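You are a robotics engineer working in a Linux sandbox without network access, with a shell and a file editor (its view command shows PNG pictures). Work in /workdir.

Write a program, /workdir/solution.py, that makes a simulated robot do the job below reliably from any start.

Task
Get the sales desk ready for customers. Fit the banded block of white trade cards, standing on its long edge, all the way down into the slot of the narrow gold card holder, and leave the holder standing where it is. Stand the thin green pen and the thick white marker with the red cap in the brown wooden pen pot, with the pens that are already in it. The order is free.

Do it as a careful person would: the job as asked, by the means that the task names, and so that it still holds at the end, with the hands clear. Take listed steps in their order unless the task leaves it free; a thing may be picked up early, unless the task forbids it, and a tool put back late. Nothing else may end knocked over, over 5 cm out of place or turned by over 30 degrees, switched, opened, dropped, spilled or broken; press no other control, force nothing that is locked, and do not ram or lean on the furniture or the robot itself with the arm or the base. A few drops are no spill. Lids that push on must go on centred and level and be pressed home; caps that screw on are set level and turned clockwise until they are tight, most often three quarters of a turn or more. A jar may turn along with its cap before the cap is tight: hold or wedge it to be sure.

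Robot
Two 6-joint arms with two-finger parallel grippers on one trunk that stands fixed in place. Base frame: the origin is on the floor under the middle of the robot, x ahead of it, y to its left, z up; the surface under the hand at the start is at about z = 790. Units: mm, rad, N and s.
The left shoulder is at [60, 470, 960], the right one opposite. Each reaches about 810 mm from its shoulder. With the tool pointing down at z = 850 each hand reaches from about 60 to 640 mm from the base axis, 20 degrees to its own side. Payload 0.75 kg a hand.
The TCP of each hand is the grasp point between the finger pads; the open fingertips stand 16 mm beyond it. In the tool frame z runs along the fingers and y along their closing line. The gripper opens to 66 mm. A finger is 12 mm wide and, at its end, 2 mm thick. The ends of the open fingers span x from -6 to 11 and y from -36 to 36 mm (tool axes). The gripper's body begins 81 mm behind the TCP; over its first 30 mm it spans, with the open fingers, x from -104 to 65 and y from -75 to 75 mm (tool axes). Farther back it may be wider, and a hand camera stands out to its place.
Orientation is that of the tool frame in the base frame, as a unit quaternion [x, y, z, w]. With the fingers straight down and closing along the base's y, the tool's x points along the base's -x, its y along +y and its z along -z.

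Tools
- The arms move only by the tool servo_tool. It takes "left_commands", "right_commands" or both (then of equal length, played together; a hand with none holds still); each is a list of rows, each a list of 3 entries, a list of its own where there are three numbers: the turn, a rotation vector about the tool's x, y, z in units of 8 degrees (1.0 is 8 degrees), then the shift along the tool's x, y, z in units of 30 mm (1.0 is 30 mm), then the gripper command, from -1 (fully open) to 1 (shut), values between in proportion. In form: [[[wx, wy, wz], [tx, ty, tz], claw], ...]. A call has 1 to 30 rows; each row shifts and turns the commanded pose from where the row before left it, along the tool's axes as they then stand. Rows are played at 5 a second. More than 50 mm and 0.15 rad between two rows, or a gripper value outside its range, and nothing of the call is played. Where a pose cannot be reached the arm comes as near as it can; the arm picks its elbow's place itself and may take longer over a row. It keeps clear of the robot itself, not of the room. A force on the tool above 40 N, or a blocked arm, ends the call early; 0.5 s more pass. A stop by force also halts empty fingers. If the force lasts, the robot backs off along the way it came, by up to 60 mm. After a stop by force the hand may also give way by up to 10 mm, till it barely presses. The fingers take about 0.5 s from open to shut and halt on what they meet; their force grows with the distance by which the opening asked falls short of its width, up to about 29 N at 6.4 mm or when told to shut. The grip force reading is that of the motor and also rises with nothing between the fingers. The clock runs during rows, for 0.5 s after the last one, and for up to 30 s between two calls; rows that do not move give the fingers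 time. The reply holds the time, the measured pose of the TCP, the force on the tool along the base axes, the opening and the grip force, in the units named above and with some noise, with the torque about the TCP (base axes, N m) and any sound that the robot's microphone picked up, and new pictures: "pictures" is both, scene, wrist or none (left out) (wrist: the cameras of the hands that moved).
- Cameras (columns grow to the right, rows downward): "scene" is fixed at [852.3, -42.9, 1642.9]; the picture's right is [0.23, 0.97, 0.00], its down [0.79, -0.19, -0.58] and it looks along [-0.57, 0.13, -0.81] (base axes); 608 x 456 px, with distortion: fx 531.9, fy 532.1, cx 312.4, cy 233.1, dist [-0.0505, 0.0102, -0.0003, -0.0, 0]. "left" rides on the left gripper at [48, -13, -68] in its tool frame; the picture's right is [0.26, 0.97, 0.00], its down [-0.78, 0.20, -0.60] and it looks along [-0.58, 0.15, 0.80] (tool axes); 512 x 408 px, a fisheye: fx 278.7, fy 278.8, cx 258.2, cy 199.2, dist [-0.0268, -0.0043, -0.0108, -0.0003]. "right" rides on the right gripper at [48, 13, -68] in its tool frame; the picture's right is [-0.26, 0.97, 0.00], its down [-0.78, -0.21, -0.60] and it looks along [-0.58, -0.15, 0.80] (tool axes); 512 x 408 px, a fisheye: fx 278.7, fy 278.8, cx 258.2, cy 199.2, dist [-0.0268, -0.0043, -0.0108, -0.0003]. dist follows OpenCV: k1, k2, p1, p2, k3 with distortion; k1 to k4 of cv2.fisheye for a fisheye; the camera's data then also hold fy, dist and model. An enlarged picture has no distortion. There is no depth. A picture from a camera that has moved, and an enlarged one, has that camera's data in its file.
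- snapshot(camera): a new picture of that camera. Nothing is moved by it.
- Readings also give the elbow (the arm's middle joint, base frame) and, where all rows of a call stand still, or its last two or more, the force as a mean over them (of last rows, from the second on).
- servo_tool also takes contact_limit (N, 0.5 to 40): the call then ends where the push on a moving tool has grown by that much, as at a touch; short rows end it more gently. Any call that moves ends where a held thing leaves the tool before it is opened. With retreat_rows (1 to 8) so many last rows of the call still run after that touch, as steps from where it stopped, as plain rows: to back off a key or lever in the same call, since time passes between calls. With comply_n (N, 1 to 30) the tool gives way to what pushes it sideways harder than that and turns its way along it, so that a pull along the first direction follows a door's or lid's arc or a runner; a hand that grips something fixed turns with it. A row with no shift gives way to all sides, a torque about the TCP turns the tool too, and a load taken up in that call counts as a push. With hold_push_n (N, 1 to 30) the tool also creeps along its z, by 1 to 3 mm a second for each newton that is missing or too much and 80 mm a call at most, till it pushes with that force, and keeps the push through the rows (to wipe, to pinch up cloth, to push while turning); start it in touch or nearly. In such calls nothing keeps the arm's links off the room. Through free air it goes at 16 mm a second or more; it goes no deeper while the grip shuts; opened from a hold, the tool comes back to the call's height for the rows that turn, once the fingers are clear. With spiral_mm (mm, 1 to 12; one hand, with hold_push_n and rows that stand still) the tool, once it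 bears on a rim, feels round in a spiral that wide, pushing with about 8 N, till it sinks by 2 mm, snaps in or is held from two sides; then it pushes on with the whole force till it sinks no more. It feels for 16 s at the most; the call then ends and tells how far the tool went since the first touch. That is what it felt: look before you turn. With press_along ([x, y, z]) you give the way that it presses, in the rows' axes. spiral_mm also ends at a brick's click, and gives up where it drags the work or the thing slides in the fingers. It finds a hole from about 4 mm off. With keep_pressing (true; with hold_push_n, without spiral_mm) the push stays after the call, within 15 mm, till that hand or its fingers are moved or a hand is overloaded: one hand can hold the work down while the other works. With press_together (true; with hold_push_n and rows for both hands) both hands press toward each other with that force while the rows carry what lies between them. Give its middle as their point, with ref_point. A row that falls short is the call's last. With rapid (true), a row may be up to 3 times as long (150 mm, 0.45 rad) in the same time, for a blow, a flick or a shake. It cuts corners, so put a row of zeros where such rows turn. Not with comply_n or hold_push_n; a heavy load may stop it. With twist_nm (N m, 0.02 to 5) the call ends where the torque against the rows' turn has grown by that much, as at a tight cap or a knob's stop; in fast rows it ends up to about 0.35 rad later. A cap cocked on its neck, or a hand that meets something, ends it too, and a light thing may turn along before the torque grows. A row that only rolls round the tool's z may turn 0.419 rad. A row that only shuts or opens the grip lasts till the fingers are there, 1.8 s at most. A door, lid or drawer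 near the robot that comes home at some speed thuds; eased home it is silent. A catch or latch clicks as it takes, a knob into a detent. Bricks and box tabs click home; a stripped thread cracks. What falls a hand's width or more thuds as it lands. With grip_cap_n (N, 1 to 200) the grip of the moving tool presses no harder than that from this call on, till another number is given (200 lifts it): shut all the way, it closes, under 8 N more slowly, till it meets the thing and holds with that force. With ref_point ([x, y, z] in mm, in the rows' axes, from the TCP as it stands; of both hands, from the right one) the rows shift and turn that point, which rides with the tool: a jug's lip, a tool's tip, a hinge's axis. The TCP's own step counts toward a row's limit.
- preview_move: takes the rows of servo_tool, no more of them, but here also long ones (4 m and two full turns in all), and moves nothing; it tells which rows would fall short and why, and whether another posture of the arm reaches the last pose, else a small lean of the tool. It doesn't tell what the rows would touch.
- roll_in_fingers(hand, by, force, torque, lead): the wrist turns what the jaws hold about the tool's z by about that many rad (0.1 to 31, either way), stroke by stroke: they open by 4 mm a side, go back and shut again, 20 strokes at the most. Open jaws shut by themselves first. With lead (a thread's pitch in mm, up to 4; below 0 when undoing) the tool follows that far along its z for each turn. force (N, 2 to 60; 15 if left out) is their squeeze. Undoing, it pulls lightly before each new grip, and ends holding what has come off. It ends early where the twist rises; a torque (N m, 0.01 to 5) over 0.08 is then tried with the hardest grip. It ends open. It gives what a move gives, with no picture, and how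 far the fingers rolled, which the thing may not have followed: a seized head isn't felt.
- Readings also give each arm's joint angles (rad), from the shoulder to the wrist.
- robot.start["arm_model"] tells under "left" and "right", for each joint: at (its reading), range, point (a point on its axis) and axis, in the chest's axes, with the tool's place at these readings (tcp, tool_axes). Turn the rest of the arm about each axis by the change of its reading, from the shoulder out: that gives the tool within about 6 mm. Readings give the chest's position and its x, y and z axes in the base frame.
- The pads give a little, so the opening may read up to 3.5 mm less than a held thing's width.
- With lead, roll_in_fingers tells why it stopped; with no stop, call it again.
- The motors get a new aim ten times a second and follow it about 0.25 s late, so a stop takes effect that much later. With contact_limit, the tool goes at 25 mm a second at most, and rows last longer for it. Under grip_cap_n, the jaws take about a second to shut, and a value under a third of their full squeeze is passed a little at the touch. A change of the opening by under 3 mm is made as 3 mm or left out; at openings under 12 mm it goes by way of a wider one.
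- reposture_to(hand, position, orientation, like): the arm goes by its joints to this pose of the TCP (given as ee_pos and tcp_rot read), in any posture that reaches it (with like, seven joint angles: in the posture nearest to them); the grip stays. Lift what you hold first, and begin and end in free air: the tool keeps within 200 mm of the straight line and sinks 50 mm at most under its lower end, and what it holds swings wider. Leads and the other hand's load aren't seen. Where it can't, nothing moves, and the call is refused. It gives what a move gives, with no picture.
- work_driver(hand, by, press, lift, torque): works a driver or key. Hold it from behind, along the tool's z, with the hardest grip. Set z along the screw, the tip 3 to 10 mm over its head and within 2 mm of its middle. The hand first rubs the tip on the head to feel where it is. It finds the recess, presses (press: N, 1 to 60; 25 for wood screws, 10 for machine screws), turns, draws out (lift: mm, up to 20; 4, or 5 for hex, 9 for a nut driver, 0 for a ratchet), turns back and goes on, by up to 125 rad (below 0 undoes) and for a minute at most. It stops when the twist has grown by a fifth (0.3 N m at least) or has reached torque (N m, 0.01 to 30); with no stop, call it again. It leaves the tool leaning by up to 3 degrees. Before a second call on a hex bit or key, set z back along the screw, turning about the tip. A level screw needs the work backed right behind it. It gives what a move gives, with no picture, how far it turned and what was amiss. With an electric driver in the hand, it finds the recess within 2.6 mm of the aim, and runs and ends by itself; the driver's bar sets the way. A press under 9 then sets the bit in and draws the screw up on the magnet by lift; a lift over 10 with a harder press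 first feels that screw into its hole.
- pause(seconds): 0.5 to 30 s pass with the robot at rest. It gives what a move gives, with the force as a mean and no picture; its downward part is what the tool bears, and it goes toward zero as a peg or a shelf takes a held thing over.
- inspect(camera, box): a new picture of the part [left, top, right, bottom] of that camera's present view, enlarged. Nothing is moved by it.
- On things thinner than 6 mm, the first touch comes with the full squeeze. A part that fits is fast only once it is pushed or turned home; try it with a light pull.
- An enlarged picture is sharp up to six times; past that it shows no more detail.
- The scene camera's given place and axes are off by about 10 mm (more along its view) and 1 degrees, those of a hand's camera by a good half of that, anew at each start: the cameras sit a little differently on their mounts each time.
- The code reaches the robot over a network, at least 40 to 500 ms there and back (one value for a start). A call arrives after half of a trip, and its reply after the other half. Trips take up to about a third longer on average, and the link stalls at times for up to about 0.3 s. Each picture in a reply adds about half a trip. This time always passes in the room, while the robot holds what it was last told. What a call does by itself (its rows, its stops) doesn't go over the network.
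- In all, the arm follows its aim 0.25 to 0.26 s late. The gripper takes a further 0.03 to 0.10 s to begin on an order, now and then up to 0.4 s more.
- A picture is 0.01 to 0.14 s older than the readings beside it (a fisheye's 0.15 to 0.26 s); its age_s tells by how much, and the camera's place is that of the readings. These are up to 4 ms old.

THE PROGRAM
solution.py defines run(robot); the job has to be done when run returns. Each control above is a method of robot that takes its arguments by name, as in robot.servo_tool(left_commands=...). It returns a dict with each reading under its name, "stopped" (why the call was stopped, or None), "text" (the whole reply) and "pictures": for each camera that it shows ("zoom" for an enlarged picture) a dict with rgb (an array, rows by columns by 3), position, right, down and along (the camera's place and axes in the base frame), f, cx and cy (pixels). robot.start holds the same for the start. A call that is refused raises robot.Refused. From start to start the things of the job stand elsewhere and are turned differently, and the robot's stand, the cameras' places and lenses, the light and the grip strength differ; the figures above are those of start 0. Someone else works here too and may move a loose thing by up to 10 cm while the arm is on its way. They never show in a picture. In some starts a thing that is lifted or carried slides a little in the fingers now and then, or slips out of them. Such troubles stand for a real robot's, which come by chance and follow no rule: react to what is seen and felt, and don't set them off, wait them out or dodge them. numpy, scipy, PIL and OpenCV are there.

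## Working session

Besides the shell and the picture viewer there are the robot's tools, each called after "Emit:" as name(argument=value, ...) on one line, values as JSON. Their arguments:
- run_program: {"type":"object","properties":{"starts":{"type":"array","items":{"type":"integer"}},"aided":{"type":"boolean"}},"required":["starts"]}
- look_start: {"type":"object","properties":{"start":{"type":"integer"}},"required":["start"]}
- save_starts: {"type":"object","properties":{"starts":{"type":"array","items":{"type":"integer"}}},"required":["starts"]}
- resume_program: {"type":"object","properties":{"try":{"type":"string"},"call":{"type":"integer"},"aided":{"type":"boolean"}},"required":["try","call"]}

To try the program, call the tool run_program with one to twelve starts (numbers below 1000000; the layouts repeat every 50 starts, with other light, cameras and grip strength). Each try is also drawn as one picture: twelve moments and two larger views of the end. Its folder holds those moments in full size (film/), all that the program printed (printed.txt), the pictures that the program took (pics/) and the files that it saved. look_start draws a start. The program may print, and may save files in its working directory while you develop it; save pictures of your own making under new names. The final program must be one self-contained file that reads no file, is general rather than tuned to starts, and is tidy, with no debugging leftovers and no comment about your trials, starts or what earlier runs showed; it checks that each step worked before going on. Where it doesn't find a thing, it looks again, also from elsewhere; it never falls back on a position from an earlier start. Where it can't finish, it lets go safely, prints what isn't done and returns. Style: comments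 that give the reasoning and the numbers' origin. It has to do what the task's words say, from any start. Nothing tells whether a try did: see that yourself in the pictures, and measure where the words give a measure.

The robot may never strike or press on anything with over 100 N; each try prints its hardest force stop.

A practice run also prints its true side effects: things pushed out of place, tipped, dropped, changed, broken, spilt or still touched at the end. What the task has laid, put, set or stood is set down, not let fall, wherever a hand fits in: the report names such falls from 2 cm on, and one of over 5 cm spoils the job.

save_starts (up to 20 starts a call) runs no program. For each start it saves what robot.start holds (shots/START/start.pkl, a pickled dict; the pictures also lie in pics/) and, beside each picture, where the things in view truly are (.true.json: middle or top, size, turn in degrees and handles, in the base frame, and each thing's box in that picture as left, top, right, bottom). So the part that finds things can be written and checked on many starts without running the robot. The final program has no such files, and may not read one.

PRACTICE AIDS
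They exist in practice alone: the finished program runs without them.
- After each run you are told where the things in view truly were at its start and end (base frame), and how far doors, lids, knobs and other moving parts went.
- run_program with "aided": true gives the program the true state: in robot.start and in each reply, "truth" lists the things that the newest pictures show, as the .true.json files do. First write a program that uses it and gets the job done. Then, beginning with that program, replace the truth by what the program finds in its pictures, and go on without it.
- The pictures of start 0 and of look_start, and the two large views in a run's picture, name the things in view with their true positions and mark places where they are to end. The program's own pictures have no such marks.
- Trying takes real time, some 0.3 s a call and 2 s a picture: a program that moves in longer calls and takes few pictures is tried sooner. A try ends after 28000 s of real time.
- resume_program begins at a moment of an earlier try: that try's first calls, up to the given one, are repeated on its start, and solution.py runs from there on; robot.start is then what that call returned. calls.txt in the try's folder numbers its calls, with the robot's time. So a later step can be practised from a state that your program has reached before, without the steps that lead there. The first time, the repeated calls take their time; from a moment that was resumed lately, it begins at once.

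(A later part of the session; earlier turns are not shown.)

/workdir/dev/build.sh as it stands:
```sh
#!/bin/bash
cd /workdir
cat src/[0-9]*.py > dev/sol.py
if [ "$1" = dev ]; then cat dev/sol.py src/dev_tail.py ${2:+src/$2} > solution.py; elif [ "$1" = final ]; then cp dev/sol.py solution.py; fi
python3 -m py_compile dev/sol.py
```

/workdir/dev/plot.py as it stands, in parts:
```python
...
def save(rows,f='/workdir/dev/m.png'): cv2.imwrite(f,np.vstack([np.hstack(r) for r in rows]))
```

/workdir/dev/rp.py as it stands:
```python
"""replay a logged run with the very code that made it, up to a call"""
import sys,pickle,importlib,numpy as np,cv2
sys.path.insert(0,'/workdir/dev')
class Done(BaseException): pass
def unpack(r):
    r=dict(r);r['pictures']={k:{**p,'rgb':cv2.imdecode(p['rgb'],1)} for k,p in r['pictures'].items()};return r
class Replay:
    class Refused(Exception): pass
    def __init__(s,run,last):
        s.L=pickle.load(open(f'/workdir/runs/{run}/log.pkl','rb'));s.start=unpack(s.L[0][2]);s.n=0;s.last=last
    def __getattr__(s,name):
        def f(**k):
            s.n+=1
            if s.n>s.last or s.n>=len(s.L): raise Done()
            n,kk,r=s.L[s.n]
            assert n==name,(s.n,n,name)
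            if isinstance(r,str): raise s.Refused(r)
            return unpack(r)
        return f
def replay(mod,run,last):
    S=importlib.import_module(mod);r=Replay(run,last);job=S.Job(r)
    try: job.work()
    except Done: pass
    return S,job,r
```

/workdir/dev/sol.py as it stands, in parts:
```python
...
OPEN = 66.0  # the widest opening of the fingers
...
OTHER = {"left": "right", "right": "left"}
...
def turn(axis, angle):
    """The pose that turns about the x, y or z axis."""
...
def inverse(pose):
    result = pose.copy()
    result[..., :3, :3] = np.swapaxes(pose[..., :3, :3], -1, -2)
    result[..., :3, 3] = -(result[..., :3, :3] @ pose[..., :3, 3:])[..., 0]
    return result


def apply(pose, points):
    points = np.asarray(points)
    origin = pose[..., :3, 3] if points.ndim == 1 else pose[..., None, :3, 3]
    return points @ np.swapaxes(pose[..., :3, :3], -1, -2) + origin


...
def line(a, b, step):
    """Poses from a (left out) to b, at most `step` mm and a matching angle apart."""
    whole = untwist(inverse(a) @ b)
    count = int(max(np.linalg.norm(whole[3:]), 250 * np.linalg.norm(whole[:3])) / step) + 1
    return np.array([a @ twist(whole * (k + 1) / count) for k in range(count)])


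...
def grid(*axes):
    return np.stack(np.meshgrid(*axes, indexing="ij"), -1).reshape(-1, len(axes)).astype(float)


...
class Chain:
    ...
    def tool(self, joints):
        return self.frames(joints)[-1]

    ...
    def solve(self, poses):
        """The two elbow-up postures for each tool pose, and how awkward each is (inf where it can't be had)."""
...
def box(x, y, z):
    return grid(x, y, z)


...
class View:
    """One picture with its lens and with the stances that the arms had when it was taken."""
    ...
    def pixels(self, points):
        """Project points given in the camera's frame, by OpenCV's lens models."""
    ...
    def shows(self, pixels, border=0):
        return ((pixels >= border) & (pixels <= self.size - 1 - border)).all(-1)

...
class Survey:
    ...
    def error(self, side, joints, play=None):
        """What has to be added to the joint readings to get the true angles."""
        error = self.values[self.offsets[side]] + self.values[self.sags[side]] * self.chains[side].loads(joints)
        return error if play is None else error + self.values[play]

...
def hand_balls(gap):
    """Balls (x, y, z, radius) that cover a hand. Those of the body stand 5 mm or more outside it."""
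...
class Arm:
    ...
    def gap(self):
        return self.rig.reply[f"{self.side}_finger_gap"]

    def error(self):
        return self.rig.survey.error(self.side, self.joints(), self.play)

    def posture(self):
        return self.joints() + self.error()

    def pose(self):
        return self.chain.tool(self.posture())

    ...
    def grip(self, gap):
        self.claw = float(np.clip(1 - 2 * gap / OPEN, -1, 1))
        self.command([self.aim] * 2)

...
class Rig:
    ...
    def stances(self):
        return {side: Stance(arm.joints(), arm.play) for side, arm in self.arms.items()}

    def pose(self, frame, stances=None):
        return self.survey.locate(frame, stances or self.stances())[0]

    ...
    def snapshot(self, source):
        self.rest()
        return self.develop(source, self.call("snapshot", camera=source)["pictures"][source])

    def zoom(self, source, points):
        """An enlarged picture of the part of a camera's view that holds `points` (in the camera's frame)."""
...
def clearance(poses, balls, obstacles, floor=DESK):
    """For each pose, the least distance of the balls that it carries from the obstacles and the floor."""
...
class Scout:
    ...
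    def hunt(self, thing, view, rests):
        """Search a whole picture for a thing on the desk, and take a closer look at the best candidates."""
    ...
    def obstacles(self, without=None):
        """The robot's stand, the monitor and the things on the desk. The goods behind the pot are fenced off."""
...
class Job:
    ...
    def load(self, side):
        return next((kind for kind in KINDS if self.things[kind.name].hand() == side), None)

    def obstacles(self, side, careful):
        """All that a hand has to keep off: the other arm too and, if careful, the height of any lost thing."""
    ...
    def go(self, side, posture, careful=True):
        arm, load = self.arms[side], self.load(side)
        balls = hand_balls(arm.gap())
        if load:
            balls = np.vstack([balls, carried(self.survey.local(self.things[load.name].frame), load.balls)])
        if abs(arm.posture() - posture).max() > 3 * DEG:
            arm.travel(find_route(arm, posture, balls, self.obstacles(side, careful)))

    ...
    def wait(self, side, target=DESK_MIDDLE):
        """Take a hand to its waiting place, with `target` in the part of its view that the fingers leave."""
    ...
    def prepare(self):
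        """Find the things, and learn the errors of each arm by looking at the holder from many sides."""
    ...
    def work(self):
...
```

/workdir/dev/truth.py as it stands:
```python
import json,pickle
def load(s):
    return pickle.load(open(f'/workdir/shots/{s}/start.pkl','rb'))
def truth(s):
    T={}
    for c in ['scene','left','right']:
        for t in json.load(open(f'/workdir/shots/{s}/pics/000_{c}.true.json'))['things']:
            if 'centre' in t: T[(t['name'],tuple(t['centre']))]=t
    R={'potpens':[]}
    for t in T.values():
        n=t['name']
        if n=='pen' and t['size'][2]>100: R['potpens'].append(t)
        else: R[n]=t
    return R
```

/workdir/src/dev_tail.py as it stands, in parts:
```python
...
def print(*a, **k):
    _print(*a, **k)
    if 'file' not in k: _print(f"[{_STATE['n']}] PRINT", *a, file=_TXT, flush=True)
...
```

View /workdir/dev/m.png

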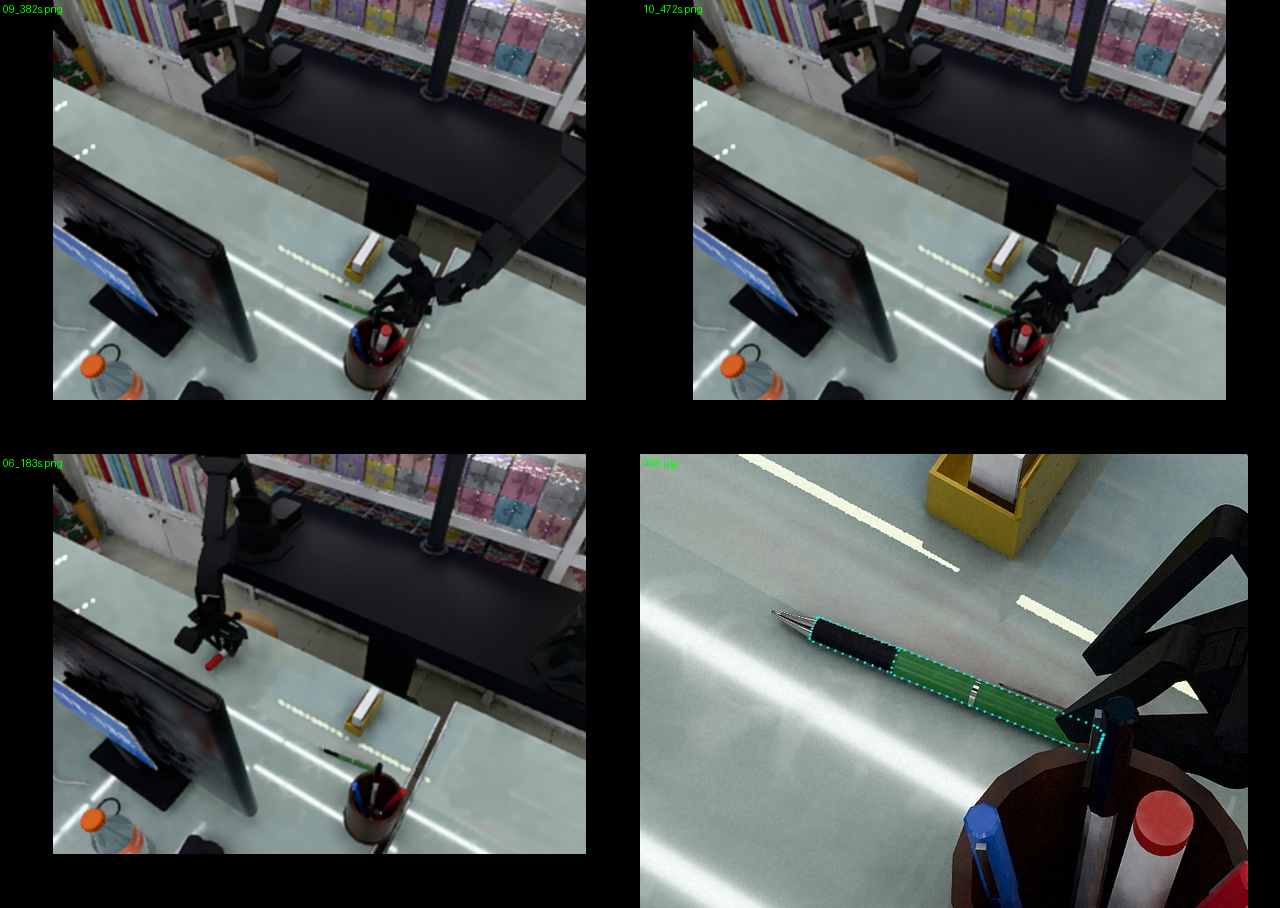

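```bash
cd /workdir; export OMP_NUM_THREADS=1; cat > dev/t33.py <<'EOF'
"""carve the hand's shape from logged pictures"""
import sys;sys.path.insert(0,'/workdir/dev')
from rp import *
S=importlib.import_module('sol010')
X,Y,Z=np.arange(-130,101,3),np.arange(-99,100,3),np.arange(-240,22,3)
V=S.grid(X,Y,Z).astype(np.float32)
for run in sys.argv[1:]:
    r=Replay(run,300);job=S.Job(r);views=[]
    old=job.rig.develop
    def dev(source,pic):
        v=old(source,pic);w=S.View(source,{k:x for k,x in pic.items()},v.stances);w.m=(cv2.erode((v.rgb.max(2)>95).astype(np.uint8),np.ones((3,3),np.uint8)));w.rgb=None;w.lens['rgb']=None
        views.append((w,{s:job.arms[s].gap() for s in S.SIDES}));return v
    job.rig.develop=dev
    try: job.work()
    except Done: pass
    out={(s,k):np.zeros(len(V),np.int16) for s in S.SIDES for k in (0,1)}
    for v,gaps in views:
        cam=job.rig.pose(job.rig.cameras[v.source],v.stances)
        for s in S.SIDES:
            if s==v.source: continue
            j,p=v.stances[s];T=job.arms[s].chain.tool(j+job.survey.error(s,j,p))
            P=(S.inverse(cam)@T).astype(np.float32)
            c=v.pixels(S.apply(P,V[::997]))
            if not v.shows(c).any(): continue
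            Q=S.apply(P,V);px=v.pixels(Q);ok=v.shows(px)&(Q[:,2]>50);px=px[ok].round().astype(int)
            out[s,int(gaps[s]>50)][ok]+=v.m[px[:,1],px[:,0]]
    pickle.dump(out,open(f'/tmp/carve_{run}.pkl','wb'));print(run,len(views),flush=True)
EOF
(timeout 570 python3 dev/t33.py 010_start20 010_start28 010_start1 | grep -v "^The\|Setback" &  timeout 570 python3 dev/t33.py 010_start14 010_start29 010_start11 | grep -v "^The\|Setback"; wait)
cat > dev/t34.py <<'EOF'
import pickle,glob,numpy as np,cv2
X,Y,Z=np.arange(-130,101,3),np.arange(-99,100,3),np.arange(-240,22,3)
D=[pickle.load(open(f,'rb')) for f in glob.glob('/tmp/carve_*.pkl')]
rows=[]
for ks in ((0,),(1,)):
  for side in ('left','right'):
    n=sum(np.minimum(d[side,k],3) for d in D for k in ks).reshape(len(X),len(Y),len(Z));solid=n<5
    np.save(f'/tmp/solid_{side}{ks[0]}.npy',solid)
    ims=[]
    for a,b in ((-30,-15),(-45,-30),(-60,-45),(-75,-60),(-90,-75),(-105,-90),(-120,-105),(-140,-120),(-170,-140),(-200,-170)):
        m=solid[:,:,(Z>a)&(Z<=b)].any(2);im=cv2.resize((255-200*m).astype(np.uint8),None,fx=3,fy=3,interpolation=cv2.INTER_NEAREST);im=cv2.cvtColor(im,8)
        for x in (-100,-50,0,50): cv2.line(im,(0,x+131),(200,x+131),(0,160,255),1)
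        for y in (-50,0,50): cv2.line(im,(y+100,0),(y+100,230),(0,160,255),1)
        cv2.putText(im,f'{side[0]}{ks[0]} {a}..{b}',(2,12),0,0.45,(0,0,255));ims.append(np.pad(im,((0,2),(0,2),(0,0))))
    rows.append(np.hstack(ims))
cv2.imwrite('/workdir/dev/m.png',np.vstack(rows))
EOF
python3 dev/t34.py
```

```text
010_start14 101
010_start20 96Traceback (most recent call last):
  File "/workdir/dev/t33.py", line 14, in <module>
    try: job.work()
         ~~~~~~~~^^
  File "/workdir/dev/sol010.py", line 1933, in work
    self.attempt(self.advance, kind)
    ~~~~~~~~~~~~^^^^^^^^^^^^^^^^^^^^
  File "/workdir/dev/sol010.py", line 1903, in attempt
    self.recover()
    ~~~~~~~~~~~~^^
  File "/workdir/dev/sol010.py", line 1880, in recover
    self.rig.call("pause", seconds=1.0)
    ~~~~~~~~~~~~~^^^^^^^^^^^^^^^^^^^^^^
  File "/workdir/dev/sol010.py", line 892, in call
    reply = getattr(self.robot, name)(**arguments)
  File "/workdir/dev/rp.py", line 16, in f
    assert n==name,(s.n,n,name)
           ^^^^^^^
AssertionError: (140, 'servo_tool', 'pause')
Traceback (most recent call last):
  File "/workdir/dev/t33.py", line 14, in <module>
    try: job.work()
         ~~~~~~~~^^
  File "/workdir/dev/sol010.py", line 1933, in work
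    self.attempt(self.advance, kind)
    ~~~~~~~~~~~~^^^^^^^^^^^^^^^^^^^^
  File "/workdir/dev/sol010.py", line 1903, in attempt
    self.recover()
    ~~~~~~~~~~~~^^
  File "/workdir/dev/sol010.py", line 1880, in recover
    self.rig.call("pause", seconds=1.0)
    ~~~~~~~~~~~~~^^^^^^^^^^^^^^^^^^^^^^
  File "/workdir/dev/sol010.py", line 892, in call
    reply = getattr(self.robot, name)(**arguments)
  File "/workdir/dev/rp.py", line 16, in f
    assert n==name,(s.n,n,name)
           ^^^^^^^
AssertionError: (164, 'servo_tool', 'pause')
```

View /workdir/dev/m.png

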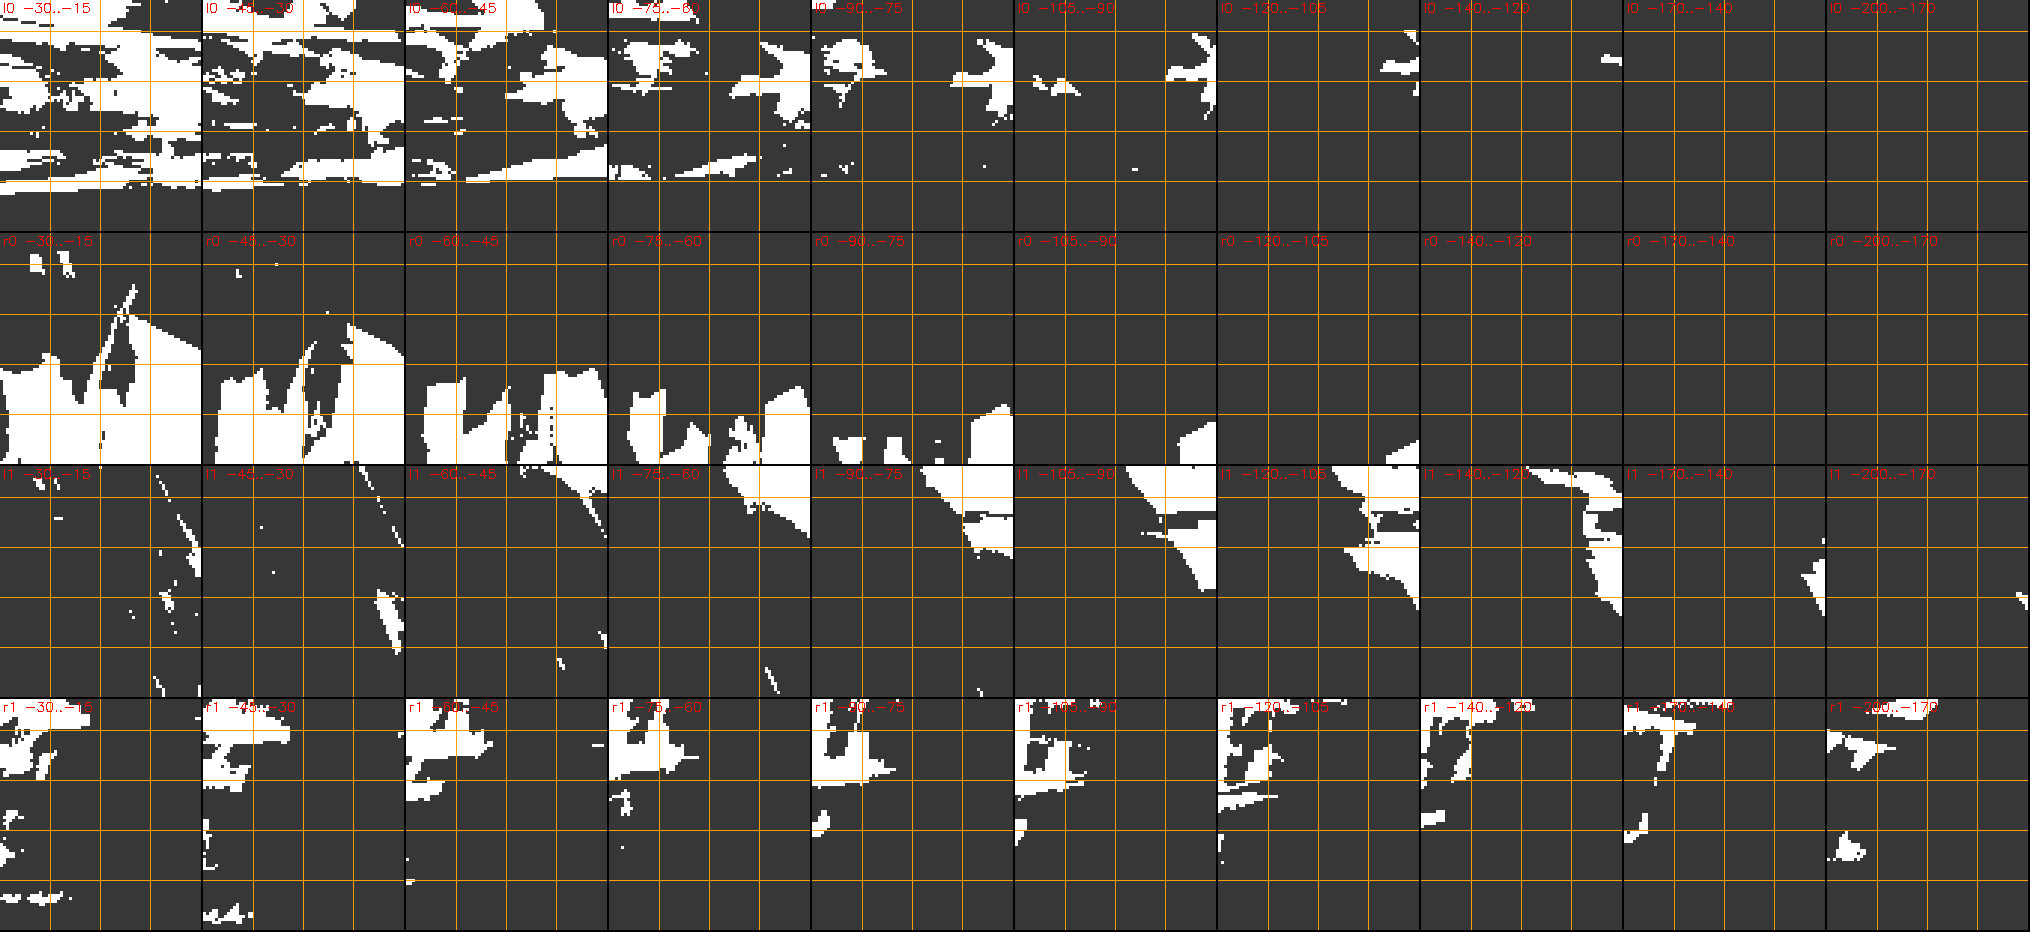

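```bash
cd /workdir; cat > src/x_carve.py <<'EOF'


def _carve(robot):
    job = Job(robot)
    for thing in job.things.values():
        job.scout.hunt(thing, job.rig.first_views["scene"], thing.rests[:1])
    job.prepare()
    side = "left" if robot.start["left_ee_pos"][0] > robot.start["right_ee_pos"][0] else "right"
    arm, out, u = job.arms[side], [], job.random.uniform
    spot = np.array([430, 60 if side == "left" else -60, 1010])
    job.wait(OTHER[side], spot - [0, 0, 30])
    n = 3000
    tools = turn("z", u(-np.pi, np.pi, n)) @ turn("y", np.pi + u(-1.3, 1.3, n)) @ turn("x", u(-1.2, 1.2, n))
    tools[:, :3, 3] = spot + tools[:, :3, 2] * 90
    postures, costs = arm.chain.solve(tools)
    ok = (costs[:, 0] < 2) & (clearance(tools, hand_balls(OPEN), job.obstacles(side, True)) > 35) & (abs(postures[:, 0, 3]) < 1.5)
    P = list(postures[ok, 0][:36])
    while P:
        p = P.pop(int(np.argmin([abs(q - arm.posture()).sum() for q in P])))
        try: job.go(side, p)
        except Setback: continue
        if len(P) % 6 == 5: arm.grip(34 if len(P) % 12 == 5 else OPEN)
        cam = job.rig.pose(job.rig.cameras["scene"])
        for v in (job.rig.zoom("scene", apply(inverse(cam) @ arm.pose(), box((-90, 60), (-60, 60), (-180, 0)))), job.rig.snapshot(OTHER[side])):
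            rel = inverse(job.rig.pose(job.rig.cameras[v.source], v.stances)) @ arm.pose()
            out.append((side, arm.gap(), rel, {k: x for k, x in v.lens.items() if k != "rgb"}, cv2.imencode(".png", v.rgb)[1]))
    pickle.dump(out, open("carve.pkl", "wb"))
_run = _carve
EOF
dev/build.sh dev x_carve.py; python3 -c "
import sys;sys.path.insert(0,'dev')
from truth import *
for s in (0,2,5,9,14,20,28): st=load(s);print(s,st['left_ee_pos'][0]>st['right_ee_pos'][0],st['pictures']['scene']['position'])"
```

```text
0 True [ 852.3  -42.9 1642.9]
2 True [ 351.3 -821.8 1422.6]
5 True [ 877.2  331.1 1575.5]
9 True [ 273.5 -695.7 1514.6]
14 False [ 211.  -708.1 1453.8]
20 True [ 534.8  629.4 1498.4]
28 True [ 333.4 -833.  1402.1]
```

Emit:
run_program(starts=[14,20], aided=true)

```text
start 14: the program ran to its end; ended at 323 s after 212 calls; force stops 0; side effects: none; picture: runs/011_start14/film.png
truly, at the start (base frame, mm): banded trade cards middle [512.0, -115.0, 817.0], turned 176.0 degrees; card holder middle [458.0, 73.0, 817.0], turned -93.0 degrees; pen middle [481.0, 276.0, 795.0], turned -8.0 degrees; marker pen middle [514.0, -320.0, 799.0], turned -148.0 degrees; pen middle [588.0, 290.0, 871.0], turned -157.0 degrees; pen middle [623.0, 276.0, 871.0], turned -67.0 degrees; pen middle [602.0, 324.0, 871.0], turned 113.0 degrees
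truly, at the end (base frame, mm): banded trade cards middle [512.0, -115.0, 817.0], turned 176.0 degrees; card holder middle [458.0, 73.0, 817.0], turned -93.0 degrees; pen middle [481.0, 276.0, 795.0], turned -8.0 degrees; pen pot top [613.0, 300.0, 796.0], turned 90.0 degrees; marker pen middle [514.0, -320.0, 799.0], turned -148.0 degrees; monitor middle [730.0, -150.0, 995.0], turned -90.0 degrees; monitor power switch middle [675.0, -230.0, 807.0], turned to -7.0 degrees (shut -7.0, open 7.0); pen middle [588.0, 290.0, 871.0], turned -157.0 degrees; pen middle [602.0, 324.0, 871.0], turned 113.0 degrees; desk cash drawer middle [465.0, 28.0, 651.0], slid to 0.0 (shut 0.0, open 304.0); pen middle [623.0, 276.0, 871.0], turned -67.0 degrees; pen pot middle [613.0, 300.0, 847.0], turned 90.0 degrees; pen middle [637.0, 310.0, 871.0], turned 23.0 degrees; microphone middle [840.0, 85.0, 854.0], turned 110.0 degrees; desk keyboard tray middle [487.0, -431.0, 662.0], slid to 0.0 (shut 0.0, open 240.0)
truly, parts that move: desk keyboard tray slides from 0 (shut) to 240 (open) mm: 0 at the start, 0 to 0 on the way, 0 at the end; desk cash drawer slides from 0 (shut) to 304 (open) mm: 0 at the start, 0 to 0 on the way, 0 at the end; monitor power switch turns from -7 (shut) to 7 (open) degrees: -7 at the start, -7 to -7 on the way, -7 at the end

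start 20: the program ran to its end; ended at 256 s after 202 calls; force stops 0; side effects: none; picture: runs/011_start20/film.png
truly, at the start (base frame, mm): banded trade cards middle [540.0, 9.0, 817.0], turned -141.0 degrees; card holder middle [379.0, -35.0, 817.0], turned -91.0 degrees; pen middle [415.0, 165.0, 795.0], turned -176.0 degrees; marker pen middle [541.0, -221.0, 799.0], turned 128.0 degrees; pen middle [588.0, 240.0, 871.0], turned -157.0 degrees; pen middle [602.0, 274.0, 871.0], turned 113.0 degrees; pen middle [623.0, 226.0, 871.0], turned -67.0 degrees; pen pot middle [613.0, 250.0, 847.0], turned 90.0 degrees; pen middle [637.0, 260.0, 871.0], turned 23.0 degrees; monitor middle [730.0, -200.0, 995.0], turned -90.0 degrees; desk cash drawer middle [465.0, -22.0, 651.0], slid to 0.0 (shut 0.0, open 304.0)
truly, at the end (base frame, mm): banded trade cards middle [540.0, 9.0, 817.0], turned -141.0 degrees; card holder middle [379.0, -35.0, 817.0], turned -91.0 degrees; pen middle [415.0, 165.0, 795.0], turned -176.0 degrees; pen pot top [613.0, 250.0, 796.0], turned 90.0 degrees; marker pen middle [541.0, -221.0, 799.0], turned 128.0 degrees; pen middle [588.0, 240.0, 871.0], turned -157.0 degrees; pen middle [623.0, 226.0, 871.0], turned -67.0 degrees; desk cash drawer middle [465.0, -22.0, 651.0], slid to 0.0 (shut 0.0, open 304.0); pen pot middle [613.0, 250.0, 847.0], turned 90.0 degrees; pen middle [602.0, 274.0, 871.0], turned 113.0 degrees; pen middle [637.0, 260.0, 871.0], turned 23.0 degrees; monitor middle [730.0, -200.0, 995.0], turned -90.0 degrees; monitor power switch middle [675.0, -280.0, 807.0], turned to -7.0 degrees (shut -7.0, open 7.0); microphone middle [840.0, 35.0, 854.0], turned 110.0 degrees
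truly, parts that move: desk cash drawer slides from 0 (shut) to 304 (open) mm: 0 at the start, 0 to 0 on the way, 0 at the end; desk keyboard tray slides from 0 (shut) to 240 (open) mm: 0 at the start, 0 to 0 on the way, 0 at the end; monitor power switch turns from -7 (shut) to 7 (open) degrees: -7 at the start, -7 to -7 on the way, -7 at the end
```

```bash
cd /workdir; export OMP_NUM_THREADS=1; cat > dev/t34.py <<'EOF'
import sys;sys.path.insert(0,'/workdir/dev')
import pickle,glob
from sol import *
X,Y,Z=np.arange(-130,101,3),np.arange(-99,100,3),np.arange(-240,22,3)
V=grid(X,Y,Z).astype(np.float32);N={}
for f in glob.glob('/workdir/runs/011_*/carve.pkl'):
    for side,gap,P,lens,im in pickle.load(open(f,'rb')):
        rgb=cv2.imdecode(im,1);v=View('x',{**lens,'rgb':rgb},None);m=cv2.erode((rgb.max(2)>90).astype(np.uint8),np.ones((2,2),np.uint8))
        Q=apply(P.astype(np.float32),V);px=v.pixels(Q);ok=v.shows(px)&(Q[:,2]>50);px=px[ok].round().astype(int)
        N.setdefault((side,int(gap>50)),np.zeros(len(V),np.int16))[ok]+=m[px[:,1],px[:,0]]
rows=[]
for name,n in (('l',N['left',0]+N['left',1]),('r',N['right',0]+N['right',1]),('34',N['left',0]+N['right',0]),('66',N['left',1]+N['right',1])):
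    solid=n.reshape(len(X),len(Y),len(Z))<2
    np.save(f'/tmp/solid_{name}.npy',solid);ims=[]
    for a,b in ((-30,-15),(-45,-30),(-60,-45),(-75,-60),(-90,-75),(-105,-90),(-120,-105),(-140,-120),(-170,-140),(-200,-170)):
        m=solid[:,:,(Z>a)&(Z<=b)].any(2);im=cv2.resize((255-200*m).astype(np.uint8),None,fx=3,fy=3,interpolation=cv2.INTER_NEAREST);im=cv2.cvtColor(im,8)
        for x in (-100,-50,0,50): cv2.line(im,(0,x+131),(200,x+131),(0,160,255),1)
        for y in (-50,0,50): cv2.line(im,(y+100,0),(y+100,230),(0,160,255),1)
        cv2.putText(im,f'{name} {a}..{b}',(2,12),0,0.45,(0,0,255));ims.append(np.pad(im,((0,2),(0,2),(0,0))))
    rows.append(np.hstack(ims))
cv2.imwrite('/workdir/dev/m.png',np.vstack(rows))
EOF
timeout 500 python3 dev/t34.py
```

```text
(no output)
```

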